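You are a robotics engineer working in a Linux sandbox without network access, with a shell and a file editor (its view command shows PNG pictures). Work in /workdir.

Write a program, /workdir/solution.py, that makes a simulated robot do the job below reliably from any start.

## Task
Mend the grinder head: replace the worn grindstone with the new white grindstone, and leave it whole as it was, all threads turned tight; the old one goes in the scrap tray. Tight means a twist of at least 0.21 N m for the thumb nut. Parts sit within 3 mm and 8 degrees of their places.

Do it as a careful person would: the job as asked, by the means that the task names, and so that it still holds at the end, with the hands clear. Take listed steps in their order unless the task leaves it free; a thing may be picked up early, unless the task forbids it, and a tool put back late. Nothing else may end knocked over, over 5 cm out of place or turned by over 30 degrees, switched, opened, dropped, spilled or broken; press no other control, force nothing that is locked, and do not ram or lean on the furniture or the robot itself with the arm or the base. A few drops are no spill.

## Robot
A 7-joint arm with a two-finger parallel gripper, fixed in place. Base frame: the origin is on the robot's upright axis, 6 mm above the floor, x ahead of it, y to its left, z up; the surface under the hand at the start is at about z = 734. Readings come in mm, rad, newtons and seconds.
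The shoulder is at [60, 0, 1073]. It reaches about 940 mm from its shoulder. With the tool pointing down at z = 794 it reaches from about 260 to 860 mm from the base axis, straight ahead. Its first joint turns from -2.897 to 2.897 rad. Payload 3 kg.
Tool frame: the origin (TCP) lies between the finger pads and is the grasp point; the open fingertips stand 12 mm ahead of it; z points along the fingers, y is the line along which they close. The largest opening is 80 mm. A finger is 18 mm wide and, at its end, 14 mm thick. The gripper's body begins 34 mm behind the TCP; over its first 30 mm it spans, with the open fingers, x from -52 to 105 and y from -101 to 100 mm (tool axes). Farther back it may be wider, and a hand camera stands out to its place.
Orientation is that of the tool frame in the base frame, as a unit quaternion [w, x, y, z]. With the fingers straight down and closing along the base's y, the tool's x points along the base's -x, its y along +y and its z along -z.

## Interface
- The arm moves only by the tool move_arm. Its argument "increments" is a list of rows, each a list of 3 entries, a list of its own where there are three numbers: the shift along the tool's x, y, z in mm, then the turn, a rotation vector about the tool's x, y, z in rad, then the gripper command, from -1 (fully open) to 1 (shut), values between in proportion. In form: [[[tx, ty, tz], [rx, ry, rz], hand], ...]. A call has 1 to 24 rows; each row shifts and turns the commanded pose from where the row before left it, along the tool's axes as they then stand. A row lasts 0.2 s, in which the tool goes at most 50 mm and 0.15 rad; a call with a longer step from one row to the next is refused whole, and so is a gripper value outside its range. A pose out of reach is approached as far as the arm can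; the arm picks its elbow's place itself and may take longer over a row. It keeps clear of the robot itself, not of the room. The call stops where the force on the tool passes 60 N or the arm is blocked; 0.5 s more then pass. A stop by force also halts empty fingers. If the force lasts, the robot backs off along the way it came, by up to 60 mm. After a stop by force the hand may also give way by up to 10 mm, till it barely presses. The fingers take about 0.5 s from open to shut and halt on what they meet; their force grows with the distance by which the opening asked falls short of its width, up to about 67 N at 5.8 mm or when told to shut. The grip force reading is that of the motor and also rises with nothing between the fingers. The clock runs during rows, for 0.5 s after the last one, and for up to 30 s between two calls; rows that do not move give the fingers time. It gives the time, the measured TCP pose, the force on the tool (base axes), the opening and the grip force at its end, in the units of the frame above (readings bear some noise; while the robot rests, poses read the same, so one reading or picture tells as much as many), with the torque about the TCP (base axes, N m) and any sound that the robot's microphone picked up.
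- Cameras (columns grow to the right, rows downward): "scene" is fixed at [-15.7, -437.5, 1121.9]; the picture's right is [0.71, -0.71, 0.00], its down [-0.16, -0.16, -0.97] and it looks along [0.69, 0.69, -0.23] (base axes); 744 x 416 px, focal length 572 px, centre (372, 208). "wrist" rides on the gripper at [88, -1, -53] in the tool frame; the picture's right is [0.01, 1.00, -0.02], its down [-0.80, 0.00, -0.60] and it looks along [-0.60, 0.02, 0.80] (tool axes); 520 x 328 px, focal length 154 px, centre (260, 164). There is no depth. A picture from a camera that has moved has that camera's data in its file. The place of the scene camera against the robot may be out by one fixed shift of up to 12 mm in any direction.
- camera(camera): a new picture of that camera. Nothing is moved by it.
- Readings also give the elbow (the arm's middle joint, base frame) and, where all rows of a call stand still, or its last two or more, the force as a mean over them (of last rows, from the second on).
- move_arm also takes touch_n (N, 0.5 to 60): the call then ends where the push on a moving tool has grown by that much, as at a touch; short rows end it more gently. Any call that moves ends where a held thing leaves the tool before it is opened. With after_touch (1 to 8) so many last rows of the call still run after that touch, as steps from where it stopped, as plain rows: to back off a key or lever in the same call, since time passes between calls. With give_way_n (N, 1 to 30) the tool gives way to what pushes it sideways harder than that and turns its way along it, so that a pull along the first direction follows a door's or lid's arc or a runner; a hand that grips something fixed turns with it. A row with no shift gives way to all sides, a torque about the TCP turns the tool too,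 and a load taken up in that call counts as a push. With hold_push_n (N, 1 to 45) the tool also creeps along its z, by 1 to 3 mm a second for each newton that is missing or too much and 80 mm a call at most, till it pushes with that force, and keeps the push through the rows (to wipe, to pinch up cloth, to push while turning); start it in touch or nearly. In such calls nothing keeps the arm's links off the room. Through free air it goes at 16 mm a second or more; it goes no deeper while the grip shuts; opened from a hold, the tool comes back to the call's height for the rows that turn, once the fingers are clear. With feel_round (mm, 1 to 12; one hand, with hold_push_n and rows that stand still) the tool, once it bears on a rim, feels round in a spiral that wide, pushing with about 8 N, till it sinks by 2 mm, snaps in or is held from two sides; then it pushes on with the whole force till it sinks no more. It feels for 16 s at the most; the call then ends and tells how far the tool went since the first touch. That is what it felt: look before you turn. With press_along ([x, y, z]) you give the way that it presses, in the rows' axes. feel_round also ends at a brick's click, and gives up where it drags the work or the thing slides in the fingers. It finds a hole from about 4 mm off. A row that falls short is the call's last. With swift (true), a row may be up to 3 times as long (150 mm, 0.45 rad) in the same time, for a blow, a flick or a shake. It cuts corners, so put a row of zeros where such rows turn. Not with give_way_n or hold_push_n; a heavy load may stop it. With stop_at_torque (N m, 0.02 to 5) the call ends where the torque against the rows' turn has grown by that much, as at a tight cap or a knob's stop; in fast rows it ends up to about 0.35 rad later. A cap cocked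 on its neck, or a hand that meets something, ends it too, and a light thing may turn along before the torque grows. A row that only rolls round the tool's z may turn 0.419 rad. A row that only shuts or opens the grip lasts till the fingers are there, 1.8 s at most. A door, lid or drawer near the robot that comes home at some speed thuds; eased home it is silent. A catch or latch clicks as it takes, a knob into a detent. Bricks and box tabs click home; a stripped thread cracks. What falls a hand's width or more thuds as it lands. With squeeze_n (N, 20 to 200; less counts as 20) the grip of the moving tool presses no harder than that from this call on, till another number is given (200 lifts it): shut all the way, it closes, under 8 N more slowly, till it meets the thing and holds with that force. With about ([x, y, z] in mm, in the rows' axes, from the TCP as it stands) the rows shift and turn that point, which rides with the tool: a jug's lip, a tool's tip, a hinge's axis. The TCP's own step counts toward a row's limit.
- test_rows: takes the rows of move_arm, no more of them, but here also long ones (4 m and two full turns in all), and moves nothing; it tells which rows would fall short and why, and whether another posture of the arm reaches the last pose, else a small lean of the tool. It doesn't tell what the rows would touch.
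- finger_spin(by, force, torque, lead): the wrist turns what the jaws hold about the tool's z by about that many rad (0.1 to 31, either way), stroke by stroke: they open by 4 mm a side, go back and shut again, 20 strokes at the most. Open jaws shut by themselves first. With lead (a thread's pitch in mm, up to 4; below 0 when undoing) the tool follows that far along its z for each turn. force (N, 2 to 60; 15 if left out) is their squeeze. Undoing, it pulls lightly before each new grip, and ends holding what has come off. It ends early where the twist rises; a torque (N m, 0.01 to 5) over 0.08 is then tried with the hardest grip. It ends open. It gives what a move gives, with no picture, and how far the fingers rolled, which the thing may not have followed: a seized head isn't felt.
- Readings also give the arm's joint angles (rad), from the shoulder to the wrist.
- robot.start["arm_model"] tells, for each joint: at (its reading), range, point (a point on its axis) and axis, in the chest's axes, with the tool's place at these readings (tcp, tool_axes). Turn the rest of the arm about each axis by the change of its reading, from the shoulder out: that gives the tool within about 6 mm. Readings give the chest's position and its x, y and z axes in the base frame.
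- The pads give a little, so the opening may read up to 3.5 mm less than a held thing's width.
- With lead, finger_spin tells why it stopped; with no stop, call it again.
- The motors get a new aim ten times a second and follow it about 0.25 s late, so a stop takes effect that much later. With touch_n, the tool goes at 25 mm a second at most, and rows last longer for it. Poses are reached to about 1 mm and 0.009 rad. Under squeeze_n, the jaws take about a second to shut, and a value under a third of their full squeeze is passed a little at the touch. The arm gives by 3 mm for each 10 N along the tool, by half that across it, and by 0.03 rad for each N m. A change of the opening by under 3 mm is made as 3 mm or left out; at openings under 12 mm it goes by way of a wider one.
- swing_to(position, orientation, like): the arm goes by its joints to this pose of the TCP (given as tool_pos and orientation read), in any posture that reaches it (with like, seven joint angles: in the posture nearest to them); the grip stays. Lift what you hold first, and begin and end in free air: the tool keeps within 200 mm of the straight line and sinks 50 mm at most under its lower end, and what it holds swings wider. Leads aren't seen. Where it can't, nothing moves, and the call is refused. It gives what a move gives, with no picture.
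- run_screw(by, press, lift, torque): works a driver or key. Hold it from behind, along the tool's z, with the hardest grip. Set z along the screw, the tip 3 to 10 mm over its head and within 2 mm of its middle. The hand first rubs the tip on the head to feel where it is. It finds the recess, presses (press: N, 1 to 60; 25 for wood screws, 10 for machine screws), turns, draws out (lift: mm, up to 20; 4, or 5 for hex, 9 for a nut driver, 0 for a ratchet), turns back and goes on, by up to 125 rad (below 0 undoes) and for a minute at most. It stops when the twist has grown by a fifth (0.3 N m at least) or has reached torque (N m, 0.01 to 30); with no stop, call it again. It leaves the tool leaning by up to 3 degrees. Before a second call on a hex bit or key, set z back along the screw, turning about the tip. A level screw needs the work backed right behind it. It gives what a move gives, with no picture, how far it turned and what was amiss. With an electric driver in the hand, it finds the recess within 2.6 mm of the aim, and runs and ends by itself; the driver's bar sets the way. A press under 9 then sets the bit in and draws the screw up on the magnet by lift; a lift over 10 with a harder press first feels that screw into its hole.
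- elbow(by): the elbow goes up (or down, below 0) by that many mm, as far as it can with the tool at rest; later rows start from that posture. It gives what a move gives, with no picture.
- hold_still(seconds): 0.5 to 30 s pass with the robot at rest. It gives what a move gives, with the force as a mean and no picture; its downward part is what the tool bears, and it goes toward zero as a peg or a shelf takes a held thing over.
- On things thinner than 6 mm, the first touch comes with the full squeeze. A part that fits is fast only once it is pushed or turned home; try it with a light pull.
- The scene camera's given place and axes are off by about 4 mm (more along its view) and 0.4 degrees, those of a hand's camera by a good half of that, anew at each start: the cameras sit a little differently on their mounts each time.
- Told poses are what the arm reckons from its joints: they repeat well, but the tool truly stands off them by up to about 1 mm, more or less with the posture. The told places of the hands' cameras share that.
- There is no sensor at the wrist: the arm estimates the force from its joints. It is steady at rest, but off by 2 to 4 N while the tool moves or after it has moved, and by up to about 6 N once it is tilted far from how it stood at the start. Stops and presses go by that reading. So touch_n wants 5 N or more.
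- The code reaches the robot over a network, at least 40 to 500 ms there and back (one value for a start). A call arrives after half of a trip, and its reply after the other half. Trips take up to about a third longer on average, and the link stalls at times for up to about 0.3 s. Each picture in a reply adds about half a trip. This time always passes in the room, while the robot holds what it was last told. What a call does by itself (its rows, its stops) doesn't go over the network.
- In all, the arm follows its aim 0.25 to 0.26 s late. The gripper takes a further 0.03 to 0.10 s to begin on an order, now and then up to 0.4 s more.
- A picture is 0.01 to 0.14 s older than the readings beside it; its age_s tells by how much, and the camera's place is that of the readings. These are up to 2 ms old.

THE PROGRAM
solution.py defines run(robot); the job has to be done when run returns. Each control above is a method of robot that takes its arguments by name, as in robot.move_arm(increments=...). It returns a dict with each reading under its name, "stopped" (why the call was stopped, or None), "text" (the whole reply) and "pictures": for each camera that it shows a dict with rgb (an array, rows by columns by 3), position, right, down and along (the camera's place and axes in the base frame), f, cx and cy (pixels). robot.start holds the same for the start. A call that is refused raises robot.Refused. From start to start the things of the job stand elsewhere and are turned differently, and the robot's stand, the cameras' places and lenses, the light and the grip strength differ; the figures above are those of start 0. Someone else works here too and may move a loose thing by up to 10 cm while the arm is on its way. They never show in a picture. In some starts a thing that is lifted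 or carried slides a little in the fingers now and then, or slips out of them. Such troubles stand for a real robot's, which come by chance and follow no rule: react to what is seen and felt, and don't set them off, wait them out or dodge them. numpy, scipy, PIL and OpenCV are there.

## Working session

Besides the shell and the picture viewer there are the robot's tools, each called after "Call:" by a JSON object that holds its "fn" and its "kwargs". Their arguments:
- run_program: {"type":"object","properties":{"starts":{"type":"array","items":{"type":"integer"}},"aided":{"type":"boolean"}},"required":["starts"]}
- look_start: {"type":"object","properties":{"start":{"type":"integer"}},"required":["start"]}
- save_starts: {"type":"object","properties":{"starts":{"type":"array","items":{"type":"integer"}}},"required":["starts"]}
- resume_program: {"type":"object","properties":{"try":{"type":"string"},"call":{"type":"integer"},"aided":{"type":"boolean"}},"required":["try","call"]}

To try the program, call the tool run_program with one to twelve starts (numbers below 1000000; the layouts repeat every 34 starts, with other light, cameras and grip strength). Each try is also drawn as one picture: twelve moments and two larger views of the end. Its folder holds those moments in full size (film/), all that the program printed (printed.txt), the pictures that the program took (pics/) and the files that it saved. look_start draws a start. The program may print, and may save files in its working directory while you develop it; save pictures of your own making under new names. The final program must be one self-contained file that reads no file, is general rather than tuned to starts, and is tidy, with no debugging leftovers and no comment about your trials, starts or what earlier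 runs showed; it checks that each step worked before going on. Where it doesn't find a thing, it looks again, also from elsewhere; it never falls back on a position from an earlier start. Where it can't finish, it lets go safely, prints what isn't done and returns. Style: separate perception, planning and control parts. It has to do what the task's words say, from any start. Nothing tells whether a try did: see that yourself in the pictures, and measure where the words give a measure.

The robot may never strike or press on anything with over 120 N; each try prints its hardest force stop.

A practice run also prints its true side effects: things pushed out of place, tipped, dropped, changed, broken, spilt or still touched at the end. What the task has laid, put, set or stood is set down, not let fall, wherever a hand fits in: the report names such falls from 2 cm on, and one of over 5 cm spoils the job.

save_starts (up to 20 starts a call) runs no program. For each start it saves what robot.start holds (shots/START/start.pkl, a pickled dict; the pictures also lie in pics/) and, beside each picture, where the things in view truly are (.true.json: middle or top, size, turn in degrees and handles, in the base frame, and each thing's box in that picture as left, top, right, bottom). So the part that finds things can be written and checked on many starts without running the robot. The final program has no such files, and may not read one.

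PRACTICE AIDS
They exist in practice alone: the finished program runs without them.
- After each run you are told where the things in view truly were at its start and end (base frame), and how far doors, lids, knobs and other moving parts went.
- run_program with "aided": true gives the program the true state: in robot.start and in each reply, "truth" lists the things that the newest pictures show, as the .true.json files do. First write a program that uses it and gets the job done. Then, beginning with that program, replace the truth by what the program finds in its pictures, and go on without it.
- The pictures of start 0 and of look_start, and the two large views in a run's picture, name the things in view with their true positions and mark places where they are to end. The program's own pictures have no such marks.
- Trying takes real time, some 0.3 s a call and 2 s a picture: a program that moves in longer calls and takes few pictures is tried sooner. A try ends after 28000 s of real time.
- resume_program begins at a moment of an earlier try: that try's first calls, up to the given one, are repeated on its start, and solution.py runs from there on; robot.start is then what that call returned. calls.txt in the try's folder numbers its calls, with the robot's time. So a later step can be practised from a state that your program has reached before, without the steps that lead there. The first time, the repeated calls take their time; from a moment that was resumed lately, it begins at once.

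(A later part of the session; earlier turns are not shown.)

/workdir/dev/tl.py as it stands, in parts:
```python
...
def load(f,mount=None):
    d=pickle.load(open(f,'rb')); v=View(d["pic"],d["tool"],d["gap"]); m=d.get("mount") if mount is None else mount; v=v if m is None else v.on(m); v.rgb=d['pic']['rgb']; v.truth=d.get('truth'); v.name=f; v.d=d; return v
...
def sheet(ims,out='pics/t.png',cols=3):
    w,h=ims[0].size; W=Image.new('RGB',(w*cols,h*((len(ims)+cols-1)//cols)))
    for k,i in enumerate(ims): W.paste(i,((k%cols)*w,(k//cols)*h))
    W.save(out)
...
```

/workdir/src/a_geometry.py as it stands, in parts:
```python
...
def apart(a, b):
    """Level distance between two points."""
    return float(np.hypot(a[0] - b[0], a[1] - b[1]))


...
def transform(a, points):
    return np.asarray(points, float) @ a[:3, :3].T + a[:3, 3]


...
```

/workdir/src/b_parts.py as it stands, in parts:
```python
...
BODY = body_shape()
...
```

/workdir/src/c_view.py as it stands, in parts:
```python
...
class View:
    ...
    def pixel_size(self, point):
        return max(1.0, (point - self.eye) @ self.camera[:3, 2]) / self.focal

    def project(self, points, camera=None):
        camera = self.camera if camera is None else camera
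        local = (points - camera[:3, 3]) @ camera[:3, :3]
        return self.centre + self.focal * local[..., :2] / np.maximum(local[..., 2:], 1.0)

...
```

Call:
{"fn": "run_program", "kwargs": {"starts": [21,23,24,25], "aided": true}}

```text
start 21: the program ran to its end; ended at 1856 s after 802 calls; force stops 0; side effects: none; picture: runs/022_start21/film.png
truly, at the start (base frame, mm): white grindstone middle [690.0, 408.0, 749.0], turned 79.0 degrees; upper grinding plate middle [583.0, 538.0, 815.0], turned -48.0 degrees; throat cover middle [583.0, 538.0, 837.0], turned -48.0 degrees; thumb nut middle [536.0, 590.0, 832.0], turned 90.0 degrees; thumb nut middle [630.0, 486.0, 833.0], turned -54.0 degrees; millhead scrap top [402.0, 695.0, 738.0], turned -26.0 degrees
truly, at the end (base frame, mm): white grindstone middle [419.0, 329.0, 749.0], turned 12.0 degrees; feed auger middle [567.0, 560.0, 813.0], turned 126.0 degrees; upper grinding plate middle [526.0, 422.0, 749.0], turned -47.0 degrees; throat cover middle [345.0, 453.0, 759.0], turned 127.0 degrees; thumb nut middle [601.0, 889.0, 749.0], turned 171.0 degrees; thumb nut middle [619.0, 337.0, 745.0], turned 134.0 degrees; worn grindstone middle [583.0, 538.0, 802.0], turned -48.0 degrees; millhead scrap top [402.0, 695.0, 738.0], turned -26.0 degrees; scrap tray middle [402.0, 695.0, 748.0], turned -26.0 degrees; leaflet middle [737.0, 695.0, 864.0], turned -49.0 degrees
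DROP left thumb nut take_off at [-111.  -73.  114.]
!! SETBACK carry(left thumb nut) the arm was stopped on its way
!! SETBACK track_down(left thumb nut) the left thumb nut was not found
FAILED take_off left thumb nut the left thumb nut was not found
DROP right thumb nut take_off at [104. -36. 114.]
!! SETBACK carry(right thumb nut) the arm was stopped on its way
DROP cover take_off at [  2. -89. 130.]
!! SETBACK carry(cover) the arm was stopped on its way
DROP upper plate take_off at [  58. -134.  130.]
!! SETBACK carry(upper plate) the arm was stopped on its way
DROP auger take_off at [ 10. -58. 128.]
!! SETBACK carry(auger) the arm was stopped on its way
!! SETBACK track_down(auger) the auger was not found
FAILED take_off auger the auger was not found
!! SETBACK reach_round(worn grindstone) the fingers met something at the worn grindstone
!! SETBACK reach_round(worn grindstone) the fingers met something at the worn grindstone
!! SETBACK reach_round(worn grindstone) the fingers met something at the worn grindstone
!! SETBACK reach_round(worn grindstone) the fingers met something at the worn grindstone
!! SETBACK reach_round(worn grindstone) the fingers met something at the worn grindstone
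!! SETBACK reach_round(worn grindstone) the fingers met something at the worn grindstone
!! SETBACK reach_round(worn grindstone) the fingers met something at the worn grindstone
!! SETBACK reach_round(worn grindstone) the fingers met something at the worn grindstone
FAILED scrap worn grindstone the fingers met something at the worn grindstone
DROP white grindstone put_on at [167.  -8. 127.]
!! SETBACK carry(white grindstone) the arm was stopped on its way
!! SETBACK slide_on(white grindstone) the white grindstone does not go on
!! SETBACK slide_on(white grindstone) the white grindstone does not go on
!! SETBACK slide_on(white grindstone) the white grindstone does not go on
!! SETBACK slide_on(white grindstone) the white grindstone does not go on
!! SETBACK slide_on(white grindstone) the white grindstone does not go on
!! SETBACK slide_on(white grindstone) the white grindstone does not go on
!! SETBACK slide_on(white grindstone) the white grindstone does not go on
FAILED put_on white grindstone the white grindstone does not go on

start 23: the program ran to its end; ended at 1325 s after 558 calls; force stops 0; side effects: none; picture: runs/022_start23/film.png
truly, at the start (base frame, mm): white grindstone middle [628.0, 397.0, 759.0], turned 64.0 degrees; feed auger middle [482.0, 588.0, 844.0], turned -48.0 degrees; upper grinding plate middle [482.0, 588.0, 825.0], turned -48.0 degrees; throat cover middle [482.0, 588.0, 847.0], turned -48.0 degrees; thumb nut middle [436.0, 641.0, 843.0], turned -118.0 degrees; thumb nut middle [529.0, 536.0, 841.0], turned -48.0 degrees; millhead scrap top [315.0, 746.0, 749.0], turned -37.0 degrees
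truly, at the end (base frame, mm): white grindstone middle [483.0, 589.0, 812.0], turned 72.0 degrees; feed auger middle [369.0, 550.0, 759.0], turned 81.0 degrees; upper grinding plate middle [416.0, 474.0, 760.0], turned -46.0 degrees; throat cover middle [577.0, 227.0, 770.0], turned -45.0 degrees; thumb nut middle [275.0, 593.0, 756.0], turned -85.0 degrees; thumb nut middle [528.0, 388.0, 756.0], turned -43.0 degrees; worn grindstone middle [316.0, 746.0, 763.0], turned -24.0 degrees; millhead scrap top [315.0, 746.0, 749.0], turned -37.0 degrees; scrap tray middle [315.0, 746.0, 760.0], turned -37.0 degrees; leaflet middle [697.0, 700.0, 872.0], turned -44.0 degrees
DROP left thumb nut take_off at [-91. -50. 114.]
!! SETBACK carry(left thumb nut) the arm was stopped on its way
DROP right thumb nut take_off at [115. -40. 114.]
!! SETBACK carry(right thumb nut) the arm was stopped on its way
DROP cover take_off at [  4. -58. 128.]
!! SETBACK carry(cover) the arm was stopped on its way
DROP upper plate take_off at [  7. -88. 130.]
!! SETBACK carry(upper plate) the arm was stopped on its way
DROP auger take_off at [ -83. -201.   69.]
!! SETBACK carry(auger) the arm was stopped on its way
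!! SETBACK track_down(auger) the auger was not found
FAILED take_off auger the auger was not found
DROP worn grindstone scrap at [-57.  -6. 127.]
!! SETBACK carry(worn grindstone) the arm was stopped on its way
DROP white grindstone put_on at [239. -17.  98.]
!! SETBACK carry(white grindstone) the arm was stopped on its way
!! SETBACK home_in(auger) the auger does not stand where it was left
!! SETBACK track_down(auger) the auger was not found
FAILED put_on auger the auger was not found

start 24: the program ran to its end; ended at 1373 s after 577 calls; force stops 0; side effects: millhead worn was dropped, not set down; picture: runs/022_start24/film.png
truly, at the start (base frame, mm): white grindstone middle [526.0, 472.0, 753.0], turned -124.0 degrees; upper grinding plate middle [419.0, 660.0, 817.0], turned -40.0 degrees; throat cover middle [419.0, 660.0, 839.0], turned -40.0 degrees; thumb nut middle [366.0, 704.0, 832.0], turned -40.0 degrees; thumb nut middle [472.0, 616.0, 834.0], turned -130.0 degrees; millhead scrap top [214.0, 738.0, 743.0], turned -7.0 degrees
truly, at the end (base frame, mm): white grindstone middle [419.0, 660.0, 805.0], turned -159.0 degrees; feed auger middle [227.0, 604.0, 752.0], turned -110.0 degrees; upper grinding plate middle [444.0, 353.0, 753.0], turned -30.0 degrees; throat cover middle [349.0, 515.0, 763.0], turned -105.0 degrees; thumb nut middle [227.0, 574.0, 749.0], turned -18.0 degrees; thumb nut middle [520.0, 598.0, 749.0], turned 122.0 degrees; worn grindstone middle [328.0, 741.0, 753.0], turned 165.0 degrees; millhead scrap top [204.0, 742.0, 743.0], turned -7.0 degrees; scrap tray middle [204.0, 742.0, 754.0], turned -7.0 degrees
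DROP left thumb nut take_off at [-76. -52. 112.]
!! SETBACK carry(left thumb nut) the arm was stopped on its way
DROP right thumb nut take_off at [104. -78. 111.]
!! SETBACK carry(right thumb nut) the arm was stopped on its way
DROP cover take_off at [ 14. -87. 128.]
!! SETBACK carry(cover) the arm was stopped on its way
DROP upper plate take_off at [  96. -102.  127.]
!! SETBACK carry(upper plate) the arm was stopped on its way
DROP auger take_off at [-13. -57. 125.]
!! SETBACK carry(auger) the arm was stopped on its way
DROP worn grindstone scrap at [-78. -28. 125.]
!! SETBACK carry(worn grindstone) the arm was stopped on its way
!! SETBACK righting_plan(worn grindstone) the worn grindstone cannot be gripped as it lies
FAILED scrap worn grindstone the worn grindstone cannot be gripped as it lies
DROP white grindstone put_on at [ 76. -29. 125.]
!! SETBACK carry(white grindstone) the arm was stopped on its way
DROP auger put_on at [-13. -57. 124.]
!! SETBACK carry(auger) the arm was stopped on its way
!! SETBACK track_down(auger) the auger was not found
FAILED put_on auger the auger was not found

start 25: the program ran to its end; ended at 1687 s after 646 calls; force stops 0; side effects: millhead nut1 on the floor; millhead worn was dropped, not set down; picture: runs/022_start25/film.png
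truly, at the start (base frame, mm): white grindstone middle [659.0, 300.0, 757.0], turned -82.0 degrees; feed auger middle [580.0, 495.0, 839.0], turned -48.0 degrees; upper grinding plate middle [580.0, 495.0, 821.0], turned -48.0 degrees; throat cover middle [580.0, 495.0, 843.0], turned -48.0 degrees; thumb nut middle [534.0, 546.0, 838.0], turned 60.0 degrees; thumb nut middle [626.0, 444.0, 837.0], turned -144.0 degrees; millhead scrap top [380.0, 514.0, 747.0], turned -40.0 degrees; scrap tray middle [380.0, 514.0, 759.0], turned -40.0 degrees
truly, at the end (base frame, mm): white grindstone middle [580.0, 495.0, 809.0], turned -108.0 degrees; feed auger middle [325.0, 524.0, 764.0], turned 178.0 degrees; upper grinding plate middle [571.0, 236.0, 757.0], turned -44.0 degrees; throat cover middle [533.0, 360.0, 779.0], turned -77.0 degrees; thumb nut middle [521.0, 425.0, 757.0], turned -10.0 degrees; worn grindstone middle [393.0, 516.0, 761.0], turned -86.0 degrees; millhead scrap top [375.0, 514.0, 747.0], turned -40.0 degrees; scrap tray middle [375.0, 514.0, 759.0], turned -40.0 degrees
DROP left thumb nut take_off at [  -8. -180.  112.]
!! SETBACK carry(left thumb nut) the arm was stopped on its way
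!! SETBACK track_down(left thumb nut) the left thumb nut was not found
FAILED take_off left thumb nut the left thumb nut was not found
DROP right thumb nut take_off at [ 92. -52. 112.]
!! SETBACK carry(right thumb nut) the arm was stopped on its way
!! SETBACK track_down(right thumb nut) the right thumb nut was not found
FAILED take_off right thumb nut the right thumb nut was not found
DROP cover take_off at [ 41. -69. 128.]
!! SETBACK carry(cover) the arm was stopped on its way
!! SETBACK tip_up(cover) the arm was stopped on its way
!! SETBACK track_down(cover) the cover was not found
FAILED take_off cover the cover was not found
DROP upper plate take_off at [ 220. -214.  128.]
!! SETBACK carry(upper plate) the arm was stopped on its way
DROP auger take_off at [-29. -83. 124.]
!! SETBACK carry(auger) the arm was stopped on its way
!! SETBACK track_down(auger) the auger was not found
FAILED take_off auger the auger was not found
DROP worn grindstone scrap at [-148. -132.  126.]
!! SETBACK carry(worn grindstone) the arm was stopped on its way
DROP white grindstone put_on at [144. -50. 125.]
!! SETBACK carry(white grindstone) the arm was stopped on its way
!! SETBACK home_in(auger) the auger does not stand where it was left
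!! SETBACK track_down(auger) the auger was not found
FAILED put_on auger the auger was not found
```

```bash
cd /workdir && for s in 21 23 24 25; do echo "#### $s"; grep -h "HEAD" runs/022_start$s/log.txt | tail -2| cut -c1-130; grep -h "EXAMINE\|RIGHTING\|DROP\|standing q" runs/022_start$s/log.txt | sed 's/EXAMINE/E/; s/thumb nut//; s/grindstone//; s/\.0//g' | cut -c1-170; done
```

```text
#### 21
   HEAD [582.28 538.2  731.18] yaw -47.9 tilt 0.0 1.0008 q 0.65 mount [2.21 0.3  0.59] [-2.39 -0.25 -1.66] [([690.0, 408.0, 749.0]
   HEAD [582.32 538.17 734.6 ] yaw -47.9 tilt 0.0 0.9953 q 0.64 mount [ 2.34  1.82 -0.95] [-2.66 -0.42 -1.64] [([690.0, 408.0, 749
DROP left  take_off at [-111.  -73.  114.]
   E left  | 8 11 | 453.5 571.2 734.6 | q 0.26 [477.5 585.2 748.1] 95 true [([601, 889, 749], 90), ([630, 486, 833], 0)] cpu 3
   E left  | 13 16 | 535 590.5 819.9 | q 0.29 [520.1 574.4 871.5] 45 true [([601, 889, 749], 90), ([630, 486, 833], 0)] cpu 8
   E left  | 18 21 | 453.1 681.1 734.6 | q 0.31 [438.8 659.2 750.4] 95 true [([601, 889, 749], 90), ([630, 486, 833], 0)] cpu 4
   E left  | 22 25 | 468.1 721.1 734.6 | q 0.31 [457.7 739.5 747. ] 83 true [([601, 889, 749], 90), ([630, 486, 833], 0)] cpu 4
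   E left  | 27 30 | 263.1 391.1 734.6 | q 0.24 [256.8 395.8 752. ] 94 true [([601, 889, 749], 90), ([630, 486, 833], 0)] cpu 4
DROP right  take_off at [104. -36. 114.]
   E right  | 34 37 | 348.1 686.1 734.6 | q 0.42 [353.5 664.  748.1] 84 true [([601, 889, 749], 90), ([630, 486, 838], 0)] cpu 4
   E right  | 38 41 | 629.6 485.9 819.9 | q 0.66 [629.8 485.7 838.3] 0 true [([601, 889, 749], 90), ([630, 486, 838], 0)] cpu 9
DROP cover take_off at [  2. -89. 130.]
   E cover | 44 47 | 508.1 441.1 734.6 | q 0.23 [504.5 458.1 772.1] 125 true [([435, 383, 759], 180)] cpu 18
   E cover | 48 51 | 443.1 391.1 734.6 | q 0.81 [434.9 383.4 759.8] 179 true [([435, 383, 759], 180)] cpu 16
   RIGHTING cover lean 48 x.z 0.74 y.z -01 width 22 landing 66 room 143.3 cpu 2
   E cover | 52 55 | 352.3 459.3 734.6 | q 0.76 [344.7 454.3 760.3] 0 true [([345, 453, 759], 0)] cpu 17
DROP upper plate take_off at [  58. -134.  130.]
   E upper plate | 56 59 | 521.7 405 734.6 | q 0.79 [525.8 423.6 750. ] 0 true [([526, 422, 749], 0)] cpu 18
DROP auger take_off at [ 10. -58. 128.]
   E auger | 61 64 | 453.1 751.1 734.6 | q 0.32 [444.4 752.6 752.4] 101 true [([554, 554, 816], 74)] cpu 5
   E auger | 65 68 | 348.1 686.1 734.6 | q 0.28 [354.4 702.4 754.9] 94 true [([554, 554, 816], 74)] cpu 5
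   E auger | 69 72 | 378.1 781.1 734.6 | q 0.32 [403.5 772.2 752.9] 77 true [([554, 554, 816], 74)] cpu 5
   E auger | 73 76 | 582.3 538.2 816.5 | q 0.25 [603.4 551.5 865.4] 55 true [([554, 554, 816], 74)] cpu 15
   E auger | 78 81 | 613.1 356.1 734.6 | q 0.34 [618.3 339.2 750. ] 169 true [([554, 554, 816], 74)] cpu 4
   E auger | 82 85 | 458.1 696.1 734.6 | q 0.27 [445.5 686.8 752.2] 83 true [([554, 554, 816], 74)] cpu 5
   E auger | 87 90 | 643.1 526.1 734.6 | q 0.37 [617.7 536.5 757.9] 115 true [([554, 554, 816], 74)] cpu 4
   E auger | 91 94 | 683.1 511.1 734.6 | q 0.27 [665.4 511.  748. ] 81 true [([554, 554, 816], 74)] cpu 4
   E auger | 95 98 | 403.1 446.1 734.6 | q 0.37 [379.8 457.4 749.2] 105 true [] cpu 5
   E auger | 100 103 | 458.1 116.1 734.6 | q 0.24 [447.9 120.6 745.7] 102 true [] cpu 5
   E auger | 104 107 | 498.1 1.1 734.6 | q 0.24 [491.   19.9 751.1] 108 true [] cpu 5
   E auger | 109 112 | 433.1 641.1 734.6 | q 0.23 [433.  663.6 754.1] 87 true [([554, 554, 816], 74)] cpu 5
   standing q 0.78 [689.57 409.19 735.19] yaw -101.2 tilt 0 moved [ 08 -0.13  0.59]
DROP white  put_on at [167.  -8. 127.]
   E white  | 116 119 | 688.7 409.1 734.6 | q 0.73 [690.1 407.9 749.8] 0 true [([690, 406, 749], 0)] cpu 11
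   standing q 0.81 [689.88 407.39 735.64] yaw -161.5 tilt 0 moved [-0.18 -08  14]
   E white  | 131 134 | 418.3 331 734.6 | q 0.7 [418.1 330.6 749.6] 1 true [([418, 329, 749], 0)] cpu 10
   standing q 0.8 [417.88 330.65 735.2 ] yaw 71.8 tilt 0 moved [-0.11 -0.1   0.6 ]
   E white  | 146 149 | 417.6 331.7 734.6 | q 0.72 [417.8 332.1 749.8] 1 true [([418, 331, 749], 0)] cpu 10
   standing q 0.8 [417.71 331.94 735.18] yaw 12.4 tilt 0 moved [-0.18  0.    0.58]
   E white  | 161 164 | 418.4 330.8 734.6 | q 0.7 [418.7 331.1 749.5] 1 true [([419, 330, 749], 0)] cpu 11
   standing q 0.81 [418.52 330.91 735.23] yaw 72.1 tilt 0 moved [ 03 -0.16  0.63]
   E white  | 176 179 | 419.6 330.5 734.6 | q 0.72 [419.6 330.9 749.6] 0 true [([420, 330, 749], 0)] cpu 10
   standing q 0.8 [419.63 3313 735.17] yaw 12.6 tilt 0 moved [-06 -0.15  0.57]
   E white  | 191 194 | 419.7 331.2 734.6 | q 0.72 [419.7 330.8 749.6] 0 true [([420, 330, 749], 0)] cpu 10
   standing q 0.8 [419.68 330.99 735.26] yaw 12.1 tilt 0 moved [ 03 -0.17  0.66]
   E white  | 206 209 | 418.7 329.9 734.6 | q 0.72 [418.5 329.9 749.5] 0 true [([419, 329, 749], 0)] cpu 10
   standing q 0.82 [418.44 329.9  735.44] yaw 12.2 tilt 0 moved [ 06 -0.13  0.84]
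#### 23
   HEAD [482.71 588.95 745.11] yaw -48.7 tilt 0.0 0.9927 q 0.66 mount [ 0.6   1.03 -0.06] [-4.57 -2.61  6.46] [([628.0, 397.0, 759
   HEAD [482.75 588.93 745.6 ] yaw -48.7 tilt 0.0 0.9875 q 0.65 mount [0.69 1.11 0.81] [-4.01 -2.61  5.95] [([628.0, 397.0, 759.0]
DROP left  take_off at [-91. -50. 114.]
   E left  | 9 12 | 252.6 727.9 745.6 | q 0.34 [253.8 718.3 761.1] 66 true [([436, 641, 847], 0), ([529, 536, 841], 0)] cpu 3
   E left  | 13 16 | 436.6 641.5 830.2 | q 0.74 [436.2 640.6 847.7] 0 true [([436, 641, 847], 0), ([529, 536, 841], 0)] cpu 9
DROP right  take_off at [115. -40. 114.]
   E right  | 18 21 | 528.5 476.7 745.6 | q 0.37 [529.  487.9 759.2] 97 true [([275, 593, 756], 0), ([529, 536, 847], 0)] cpu 4
   E right  | 23 26 | 528.9 536.4 830.2 | q 0.75 [529.3 536.7 847.5] 1 true [([275, 593, 756], 0), ([529, 536, 847], 0)] cpu 10
DROP cover take_off at [  4. -58. 128.]
   E cover | 29 32 | 612.6 722.9 745.6 | q 0.23 [580.7 702.  785.6] 112 true [([494, 592, 860], 16)] cpu 16
   E cover | 33 36 | 482.7 588.9 823 | q 0.64 [494.6 592.1 860. ] 16 true [([494, 592, 860], 16)] cpu 52
   RIGHTING cover lean 0 x.z -01 y.z -0 width 56 landing 0 room 13.1 cpu 5
   E cover | 37 40 | 578.1 227.5 745.6 | q 0.74 [577.9 227.8 771.3] 0 true [([577, 227, 770], 0)] cpu 17
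DROP upper plate take_off at [  7. -88. 130.]
   E upper plate | 42 45 | 417.6 482.9 745.6 | q 0.78 [416.3 475.1 761. ] 0 true [([416, 475, 760], 0)] cpu 17
DROP auger take_off at [ -83. -201.   69.]
   E auger | 46 49 | 277.1 518.1 745.6 | q 0.12 [284.8 543.7 762.3] 56 true [([369, 550, 759], 90)] cpu 5
   E auger | 51 54 | 372.6 552.9 745.6 | q 0.24 [366.3 554.7 760.7] 81 true [([369, 550, 759], 90)] cpu 5
   E auger | 55 58 | 237.6 742.9 745.6 | q 0.27 [260.2 759.8 764.9] 76 true [([369, 550, 759], 90)] cpu 5
   E auger | 59 62 | 482.7 588.9 826.9 | q 0.23 [473.1 608.3 846.7] 44 true [([369, 550, 759], 90)] cpu 15
   E auger | 64 67 | 232.6 767.9 745.6 | q 0.29 [238.3 777.  760.1] 103 true [([369, 550, 759], 90)] cpu 5
   E auger | 68 71 | 392.6 747.9 745.6 | q 0.3 [399.9 726.2 763.5] 81 true [([369, 550, 759], 90)] cpu 5
   E auger | 73 76 | 472.6 487.9 745.6 | q 0.33 [450.7 478.9 765.3] 69 true [([369, 550, 759], 90)] cpu 5
   E auger | 77 80 | 472.6 447.9 745.6 | q 0.31 [446.4 463.4 760.4] 131 true [([369, 550, 759], 90)] cpu 5
   E auger | 82 85 | 522.6 412.9 745.6 | q 0.37 [527.8 389.2 760.8] 175 true [([369, 550, 759], 90)] cpu 4
   E auger | 86 89 | 517.6 292.9 745.6 | q 0.33 [527.1 268.2 755.9] 84 true [([369, 550, 759], 90)] cpu 5
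DROP worn  scrap at [-57.  -6. 127.]
   E worn  | 92 95 | 482.7 588.9 798.6 | q 0.47 [483.  588.4 819.7] 1 true [([482, 588, 812], 0)] cpu 23
   E worn  | 99 102 | 377.6 547.9 745.6 | q 0.29 [413.7 568.3 786.6] 98 true [([482, 588, 812], 0)] cpu 7
   RIGHTING worn  lean 1 x.z -02 y.z -0 width 24 landing 0 room 5.5 cpu 7
   E worn  | 104 107 | 418.9 298.1 745.6 | q 0.71 [418.8 298.9 760.3] 0 true [([418, 298, 759], 0)] cpu 8
   standing q 0.72 [418.88 299.35 745.24] yaw 125.4 tilt 0 moved [ 09  0.15 -0.36]
   standing q 0.77 [628.67 397.89 745.65] yaw -56.4 tilt 0 moved [ 05 -0.22  05]
DROP white  put_on at [239. -17.  98.]
   E white  | 117 120 | 628.1 397.9 745.6 | q 0.7 [628.  396.6 760.7] 0 true [([628, 396, 759], 0)] cpu 11
   standing q 0.78 [6284 396.62 745.77] yaw 3.5 tilt 0 moved [ 03 -0.15  0.17]
   E auger | 126 129 | 277.1 518.1 745.6 | q 0.14 [277.4 542.9 762.7] 57 true [([369, 550, 759], 90)] cpu 5
   E auger | 131 134 | 367.6 552.9 745.6 | q 0.26 [371.2 553.3 759.9] 100 true [([369, 550, 759], 90)] cpu 5
   E auger | 135 138 | 342.6 702.9 745.6 | q 0.31 [326.6 727.7 760. ] 73 true [([369, 550, 759], 90)] cpu 5
   E auger | 139 142 | 247.6 737.9 745.6 | q 0.31 [266.2 716.9 756.5] 81 true [([369, 550, 759], 90)] cpu 5
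   E auger | 143 146 | 482.7 588.9 826.9 | q 0.27 [482.9 591.4 844. ] 108 true [([369, 550, 759], 90)] cpu 14
   E auger | 148 151 | 382.6 547.9 745.6 | q 0.31 [400.  566.4 758.7] 83 true [([369, 550, 759], 90)] cpu 5
   E auger | 152 155 | 352.6 717.9 745.6 | q 0.31 [334.5 736.8 761.3] 125 true [([369, 550, 759], 90)] cpu 5
   E auger | 156 159 | 397.6 747.9 745.6 | q 0.31 [372.7 756.2 760.3] 65 true [([369, 550, 759], 90)] cpu 5
   E auger | 161 164 | 472.6 487.9 745.6 | q 0.33 [450.7 480.  765.6] 110 true [([369, 550, 759], 90)] cpu 5
   E auger | 165 168 | 472.6 447.9 745.6 | q 0.3 [449.7 464.3 763.8] 117 true [([369, 550, 759], 90)] cpu 5
   E auger | 170 173 | 517.6 407.9 745.6 | q 0.38 [527.7 389.  760.1] 174 true [([369, 550, 759], 90)] cpu 5
#### 24
   HEAD [418.95 660.11 733.04] yaw -39.7 tilt 0.0 0.9806 q 0.68 mount [-1.05 -0.35 -0.35] [0.06 0.14 2.21] [([526.0, 472.0, 753.0]
   HEAD [418.94 660.12 738.9 ] yaw -39.7 tilt 0.0 0.9696 q 0.68 mount [-1.09  2.35 -2.56] [-0.23  0.36  1.57] [([526.0, 472.0, 753
DROP left  take_off at [-76. -52. 112.]
   E left  | 9 12 | 345.1 698.1 738.9 | q 0.25 [340.3 690.3 759.1] 80 true [([366, 704, 840], 0), ([472, 616, 834], 0)] cpu 4
   E left  | 13 16 | 400.1 608.1 738.9 | q 0.39 [428.1 619.7 760.3] 106 true [([366, 704, 840], 0), ([472, 616, 834], 0)] cpu 3
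   E left  | 17 20 | 366.1 704 822 | q 0.79 [366.1 703.9 840.4] 1 true [([366, 704, 840], 0), ([472, 616, 834], 0)] cpu 10
DROP right  take_off at [104. -78. 111.]
   E right  | 22 25 | 448.9 534 738.9 | q 0.3 [431.8 557.3 752.2] 100 true [([229, 578, 749], 0), ([520, 598, 749], 0)] cpu 4
   E right  | 27 30 | 520.1 598.1 738.9 | q 0.82 [520.2 597.5 749.1] 1 true [([229, 578, 749], 0), ([520, 598, 749], 0)] cpu 4
DROP cover take_off at [ 14. -87. 128.]
   E cover | 32 35 | 380.1 588.1 738.9 | q 0.17 [345.7 563.2 781.7] 111 true [([351, 512, 763], 0)] cpu 16
   E cover | 36 39 | 350.1 513.1 738.9 | q 0.8 [350.9 511.8 763.5] 0 true [([351, 512, 763], 0)] cpu 19
DROP upper plate take_off at [  96. -102.  127.]
   E upper plate | 40 43 | 428 520.5 738.9 | q 0.54 [431.2 566.  781.3] 47 true [([431, 568, 780], 43)] cpu 17
   RIGHTING upper plate lean 44 x.z -0.58 y.z 0.37 width 46 landing 0 room 3.5 cpu 2
   E upper plate | 44 47 | 445.8 353.3 738.9 | q 0.8 [444.7 352.9 753.4] 0 true [([444, 353, 753], 0)] cpu 17
DROP auger take_off at [-13. -57. 125.]
   E auger | 49 52 | 340.1 683.1 738.9 | q 0.34 [350.2 663.  749.3] 102 true [([419, 660, 835], 0)] cpu 5
   E auger | 53 56 | 418.9 660.1 818.7 | q 0.65 [419.  660.3 835.6] 1 true [([419, 660, 835], 0)] cpu 14
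DROP worn  scrap at [-78. -28. 125.]
   E worn  | 59 62 | 335.1 718.1 738.9 | q 0.71 [328.3 740.9 753. ] 179 true [([328, 741, 753], 180)] cpu 7
   standing q 0.83 [526.27 471.89 739.46] yaw -4.2 tilt 0 moved [-02 -07  0.56]
DROP white  put_on at [ 76. -29. 125.]
   E white  | 67 70 | 470.1 563.1 738.9 | q 0.74 [490.3 533.4 752.9] 0 true [([490, 534, 753], 0)] cpu 10
   standing q 0.82 [490.18 533.38 739.27] yaw -45 tilt 0 moved [-0.11 -04  0.37]
   standing q 0.83 [210.18 5024 739.36] yaw -35.9 tilt 0 moved [-0.13 -07  0.46]
DROP auger put_on at [-13. -57. 124.]
   E auger | 79 82 | 265.1 673.1 738.9 | q 0.33 [242.2 684.6 754.7] 89 true [([227, 604, 752], 90)] cpu 5
   E auger | 83 86 | 275.1 713.1 738.9 | q 0.27 [252.4 707.4 755.7] 91 true [([227, 604, 752], 90)] cpu 5
   E auger | 87 90 | 225.1 608.1 738.9 | q 0.27 [217.6 597.8 748.7] 61 true [([227, 604, 752], 90)] cpu 5
   E auger | 91 94 | 418.9 660.1 818.7 | q 0.3 [423.  658.7 835.4] 140 true [([227, 604, 752], 90)] cpu 14
   E auger | 96 99 | 270.1 698.1 738.9 | q 0.29 [253.2 714.3 755.5] 87 true [([227, 604, 752], 90)] cpu 5
   E auger | 100 103 | 270.1 738.1 738.9 | q 0.42 [289.6 744.9 752.4] 82 true [([227, 604, 752], 90)] cpu 5
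   E auger | 104 107 | 505.1 488.1 738.9 | q 0.13 [496.7 490.6 760.8] 85 true [([227, 604, 752], 90)] cpu 5
   E auger | 109 112 | 245.1 598.1 738.9 | q 0.3 [231.3 573.6 752.1] 92 true [([227, 604, 752], 90)] cpu 5
   E auger | 113 116 | 250.1 708.1 738.9 | q 0.32 [254.7 719.7 759.8] 97 true [([227, 604, 752], 90)] cpu 5
   E auger | 118 121 | 335.1 568.1 738.9 | q 0.43 [339.5 546.1 752.3] 75 true [([227, 604, 752], 90)] cpu 5
   E auger | 122 125 | 545.1 493.1 738.9 | q 0.1 [522.1 493.9 755.2] 57 true [([227, 604, 752], 90)] cpu 5
   RIGHTING auger lean 7 x.z -0.12 y.z 0 width 27 landing 4 room -3.1 cpu 3
   E auger | 127 130 | 339.5 546.1 738.9 | q 0.37 [333.1 545.1 753. ] 82 true [([227, 604, 752], 90)] cpu 4
   E auger | 132 135 | 225.1 608.1 738.9 | q 0.29 [216.8 597.1 749. ] 60 true [([227, 604, 752], 90)] cpu 5
   E auger | 136 139 | 265.1 673.1 738.9 | q 0.28 [242.6 683.8 754.8] 87 true [([227, 604, 752], 90)] cpu 5
   E auger | 140 143 | 485.1 473.1 738.9 | q 09 [485.9 458.7 753.1] 91 true [([227, 604, 752], 90)] cpu 5
   E auger | 144 147 | 418.9 660.1 818.7 | q 0.3 [423.3 658.6 835.4] 40 true [([227, 604, 752], 90)] cpu 15
   E auger | 149 152 | 240.1 603.1 738.9 | q 0.27 [234.  575.  755.2] 83 true [([227, 604, 752], 90)] cpu 5
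   E auger | 153 156 | 270.1 698.1 738.9 | q 0.28 [252.6 707.8 754.5] 90 true [([227, 604, 752], 90)] cpu 5
   E auger | 157 160 | 510.1 493.1 738.9 | q 0.11 [497.4 487.3 750.6] 94 true [([227, 604, 752], 90)] cpu 5
   E auger | 162 165 | 245.1 678.1 738.9 | q 0.37 [230.8 685.5 754.2] 92 true [([227, 604, 752], 90)] cpu 5
   E auger | 167 170 | 340.1 568.1 738.9 | q 0.39 [337.9 548.1 752.9] 102 true [([227, 604, 752], 90)] cpu 5
   E auger | 171 174 | 375.1 408.1 738.9 | q 0.33 [394.  390.4 752.8] 86 true [([227, 604, 752], 90)] cpu 5
   E auger | 175 178 | 415.1 408.1 738.9 | q 0.32 [431.3 384.3 756.6] 64 true [([227, 604, 752], 90)] cpu 5
#### 25
   HEAD [579.3  494.81 742.43] yaw -48.5 tilt 0.0 0.9704 q 0.63 mount [-1.59  0.97  1.34] [-2.47  3.42  3.61] [([659.0, 300.0, 757
   HEAD [579.27 494.81 742.6 ] yaw -48.5 tilt 0.0 0.9727 q 0.63 mount [-1.63  1.3   0.64] [-1.65  3.47  3.38] [([659.0, 300.0, 757
DROP left  take_off at [  -8. -180.  112.]
   E left  | 8 11 | 438.9 381.5 742.6 | q 0.14 [420.8 405.1 762.3] 121 true [([559, 362, 757], 90), ([626, 444, 837], 0)] cpu 3
   E left  | 13 16 | 559.4 363.6 742.6 | q 0.36 [561.5 361.4 753.6] 1 true [([559, 362, 757], 90), ([626, 444, 837], 0)] cpu 4
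   E left  | 17 20 | 533.6 546.4 826 | q 0.25 [542.7 551.2 871.1] 36 true [([559, 362, 757], 90), ([626, 444, 837], 0)] cpu 9
   E left  | 22 25 | 334.4 553.6 742.6 | q 0.3 [334.6 577.8 761.6] 86 true [([559, 362, 757], 90), ([626, 444, 837], 0)] cpu 4
DROP right  take_off at [ 92. -52. 112.]
   E right  | 30 33 | 564.4 363.6 742.6 | q 0.35 [561.7 361.7 753.3] 8 true [([559, 362, 757], 90), ([163, 170, 13], 180)] cpu 4
   E right  | 34 37 | 304.4 253.6 742.6 | q 0.26 [310.  252.8 754. ] 72 true [([559, 362, 757], 90), ([163, 170, 13], 180)] cpu 4
   E right  | 38 41 | 624.9 443.2 826 | q 0.18 [608.7 434.5 844.8] 52 true [([559, 362, 757], 90), ([163, 170, 13], 180)] cpu 10
   E right  | 44 47 | 434.4 483.6 742.6 | q 0.36 [424.  481.3 762.7] 90 true [([559, 362, 757], 90), ([163, 170, 13], 180)] cpu 5
DROP cover take_off at [ 41. -69. 128.]
   E cover | 51 54 | 444.4 318.6 742.6 | q 0.6 [446.3 322.6 778.9] 119 true [([446, 322, 779], 119)] cpu 17
   RIGHTING cover lean 56 x.z 0.11 y.z 0.82 width 22 landing 70 room 72.9 cpu 1
   E cover | 55 58 | 445.8 322.4 742.6 | q 0.15 [459.8 370.2 778.6] 129 true [([538, 351, 779], 119)] cpu 16
   E cover | 60 63 | 544.4 368.6 742.6 | q 0.31 [539.2 351.3 777.5] 124 true [([538, 351, 779], 119)] cpu 17
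   E cover | 64 67 | 619.4 338.6 742.6 | q 0.17 [604.8 364.5 803.3] 70 true [([538, 351, 779], 119)] cpu 18
   E cover | 68 71 | 579.3 494.8 818.9 | q 0.4 [579.8 494.8 836.9] 0 true [([538, 351, 779], 119)] cpu 53
   E cover | 73 76 | 549.4 353.6 742.6 | q 0.37 [536.6 348.3 778.5] 116 true [([538, 351, 779], 119)] cpu 18
   E cover | 77 80 | 509.4 423.6 742.6 | q 0.19 [527.6 392.7 777.1] 125 true [([538, 351, 779], 119)] cpu 16
   E cover | 81 84 | 619.4 313.6 742.6 | q 0.16 [620.6 356.  801.9] 69 true [([538, 351, 779], 119)] cpu 17
   E cover | 86 89 | 464.4 308.6 742.6 | q 0.12 [449.4 341.8 782.9] 112 true [([538, 351, 779], 119)] cpu 17
   E cover | 90 93 | 504.4 378.6 742.6 | q 0.31 [537.4 351.6 782.5] 113 true [([538, 351, 779], 119)] cpu 16
   E cover | 94 97 | 559.4 273.6 742.6 | q 0.16 [567.4 305.  789.3] 96 true [([538, 351, 779], 119)] cpu 17
   E cover | 99 102 | 484.4 303.6 742.6 | q 0.15 [522.6 323.  793. ] 83 true [([538, 351, 779], 119)] cpu 19
   E cover | 103 106 | 564.4 293.6 742.6 | q 0.16 [574.5 338.8 778.1] 125 true [([538, 351, 779], 119)] cpu 17
   E cover | 108 111 | 604.4 288.6 742.6 | q 0.16 [581.8 327.  784.4] 125 true [([538, 351, 779], 119)] cpu 18
DROP upper plate take_off at [ 220. -214.  128.]
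   E upper plate | 112 115 | 564.2 188.3 742.6 | q 0.75 [571.1 236.8 758.4] 0 true [([571, 237, 757], 0)] cpu 18
DROP auger take_off at [-29. -83. 124.]
   E auger | 117 120 | 549.4 423.6 742.6 | q 0.32 [545.8 416.  768.3] 96 true [([553, 488, 825], 19)] cpu 4
   E auger | 121 124 | 574.4 383.6 742.6 | q 0.31 [570.2 360.1 764.2] 87 true [([553, 488, 825], 19)] cpu 5
   E auger | 125 128 | 604.4 353.6 742.6 | q 0.25 [626.7 346.7 759.4] 97 true [([553, 488, 825], 19)] cpu 5
   E auger | 129 132 | 579.3 494.8 822.7 | q 0.26 [557.9 493.  841.7] 79 true [([553, 488, 825], 19)] cpu 15
   E auger | 134 137 | 494.4 413.6 742.6 | q 0.29 [497.8 398.7 754.2] 96 true [([553, 488, 825], 19)] cpu 5
   E auger | 138 141 | 524.4 383.6 742.6 | q 0.34 [530.7 393.7 757.1] 96 true [([553, 488, 825], 19)] cpu 4
   E auger | 143 146 | 544.4 408.6 742.6 | q 0.27 [561.4 398.3 761.5] 84 true [([553, 488, 825], 19)] cpu 5
   E auger | 147 150 | 509.4 388.6 742.6 | q 0.36 [499.3 397.7 754.8] 97 true [([553, 488, 825], 19)] cpu 4
   E auger | 151 154 | 469.4 373.6 742.6 | q 0.24 [484.4 391.6 756.3] 102 true [([553, 488, 825], 19)] cpu 5
   E auger | 157 160 | 494.4 363.6 742.6 | q 0.24 [498.9 364.3 761. ] 67 true [([553, 488, 825], 19)] cpu 5
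DROP worn  scrap at [-148. -132.  126.]
   E worn  | 161 164 | 382.5 518.4 742.6 | q 0.7 [392.6 516.3 762.1] 0 true [([393, 516, 761], 0)] cpu 8
   standing q 0.74 [659.52 300.53 743.57] yaw -22.3 tilt 0 moved [-08 -0.34  0.97]
DROP white  put_on at [144. -50. 125.]
   E white  | 168 171 | 637.8 353.6 742.6 | q 0.64 [652.  325.4 757.9] 0 true [([652, 325, 757], 0)] cpu 9
   standing q 0.7 [651.86 325.45 743.7 ] yaw -29 tilt 0 moved [-0.24 -0.5   1.1 ]
   E auger | 178 181 | 524.4 428.6 742.6 | q 0.25 [524.5 428.9 761. ] 105 true [([325, 524, 764], 180)] cpu 5
   E auger | 182 185 | 469.4 523.6 742.6 | q 0.3 [448.6 525.2 757.3] 118 true [([325, 524, 764], 180)] cpu 5
   E auger | 186 189 | 429.4 478.6 742.6 | q 0.35 [421.1 496.  751.9] 114 true [([325, 524, 764], 180)] cpu 5
   E auger | 190 193 | 579.3 494.8 822.7 | q 0.25 [579.3 493.9 839.7] 71 true [([325, 524, 764], 180)] cpu 15
   E auger | 195 198 | 454.4 513.6 742.6 | q 0.29 [449.1 523.1 758.8] 116 true [([325, 524, 764], 180)] cpu 5
   E auger | 199 202 | 544.4 403.6 742.6 | q 0.26 [554. 387. 760.] 117 true [([325, 524, 764], 180)] cpu 5
   E auger | 204 207 | 479.4 418.6 742.6 | q 0.2 [491.6 434.6 759.1] 104 true [([325, 524, 764], 180)] cpu 5
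   E auger | 209 212 | 444.4 498.6 742.6 | q 0.36 [423.2 495.4 758.1] 89 true [([325, 524, 764], 180)] cpu 5
   E auger | 213 216 | 414.4 463.6 742.6 | q 0.37 [416.2 486.7 766.8] 90 true [([325, 524, 764], 180)] cpu 5
   E auger | 217 220 | 514.4 373.6 742.6 | q 0.25 [519.9 350.2 763.3] 85 true [([325, 524, 764], 180)] cpu 5
```

```bash
cd /workdir && cat > dev/cases.py <<'E'
exec(open('/workdir/dev/tl.py').read())
import re
np.set_printoptions(suppress=True,precision=2,linewidth=200)
KINDS={'cover':'COVER','upper plate':'PLATE','auger':'AUGER','worn grindstone':'WORN_STONE','white grindstone':'WHITE_STONE','left thumb nut':'NUT','right thumb nut':'NUT','scrap tray':'TRAY'}
def examines(pattern):
    out=[]
    for run in sorted(glob.glob(pattern)):
        for l in open(run+'/log.txt'):
            m=re.match(r'\s+EXAMINE (.*?) \| (\d+) (\d+) \| (\S+) (\S+) (\S+) \| q (\S+) .* true (.*) cpu',l)
            if m:
                spot=np.array([float(m.group(k)) for k in (4,5,6)]); tr=sorted(eval(m.group(8)),key=lambda t:apart(t[0],spot))
                out.append(dict(run=run,name=m.group(1),ks=range(int(m.group(2)),int(m.group(3))+1),spot=spot,q=float(m.group(7)),true=tr[0] if tr else None,d=apart(tr[0][0],spot) if tr else 999))
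    return out
def views_of(c,screens=True):
    vs=[load(f"{c['run']}/v{k:03d}.pkl") for k in c['ks']]; th=vs[0].d['things']; H=th[-1]
    c['scale']=H['scale']; c['H']=H['place']; c['kind']=globals()[KINDS[c['name']]]; c['seat']=[t for t in th if t['name']==c['name']][0]['seat']
    c['shapes']=[(BODY,H['place'],H['scale'])]+[(globals()[KINDS[t['name']]].shape,t['place'],t['scale']) for t in th[:-1] if t['name']!=c['name']]
    if screens and c['spot'][2]<H['place'][2,3]+30:
        for v in vs: v.screens=c['shapes']
    return vs
def crop(v,p,r,size=300):
    u=v.project(np.array(p,float)); w=r/v.pixel_size(np.array(p,float))
    return Image.fromarray(v.rgb).transform((size,size),Image.EXTENT,(u[0]+.5-w,u[1]+.5-w,u[0]+.5+w,u[1]+.5+w),Image.BICUBIC)
E
cat > dev/t13.py <<'E'
exec(open('/workdir/dev/cases.py').read())
C={(c['run'][-2:],c['ks'][0]):c for c in examines('runs/022*')}
ims=[]
for key,r in ((('23',51),35),(('24',87),35),(('25',13),35),(('21',73),45),(('25',129),45),(('25',73),100)):
    c=C[key]; ims+=[crop(v,c['true'][0],r,240) for v in views_of(c)]
sheet(ims,cols=8)
E
python3 dev/t13.py
```

```text
(no output)
```

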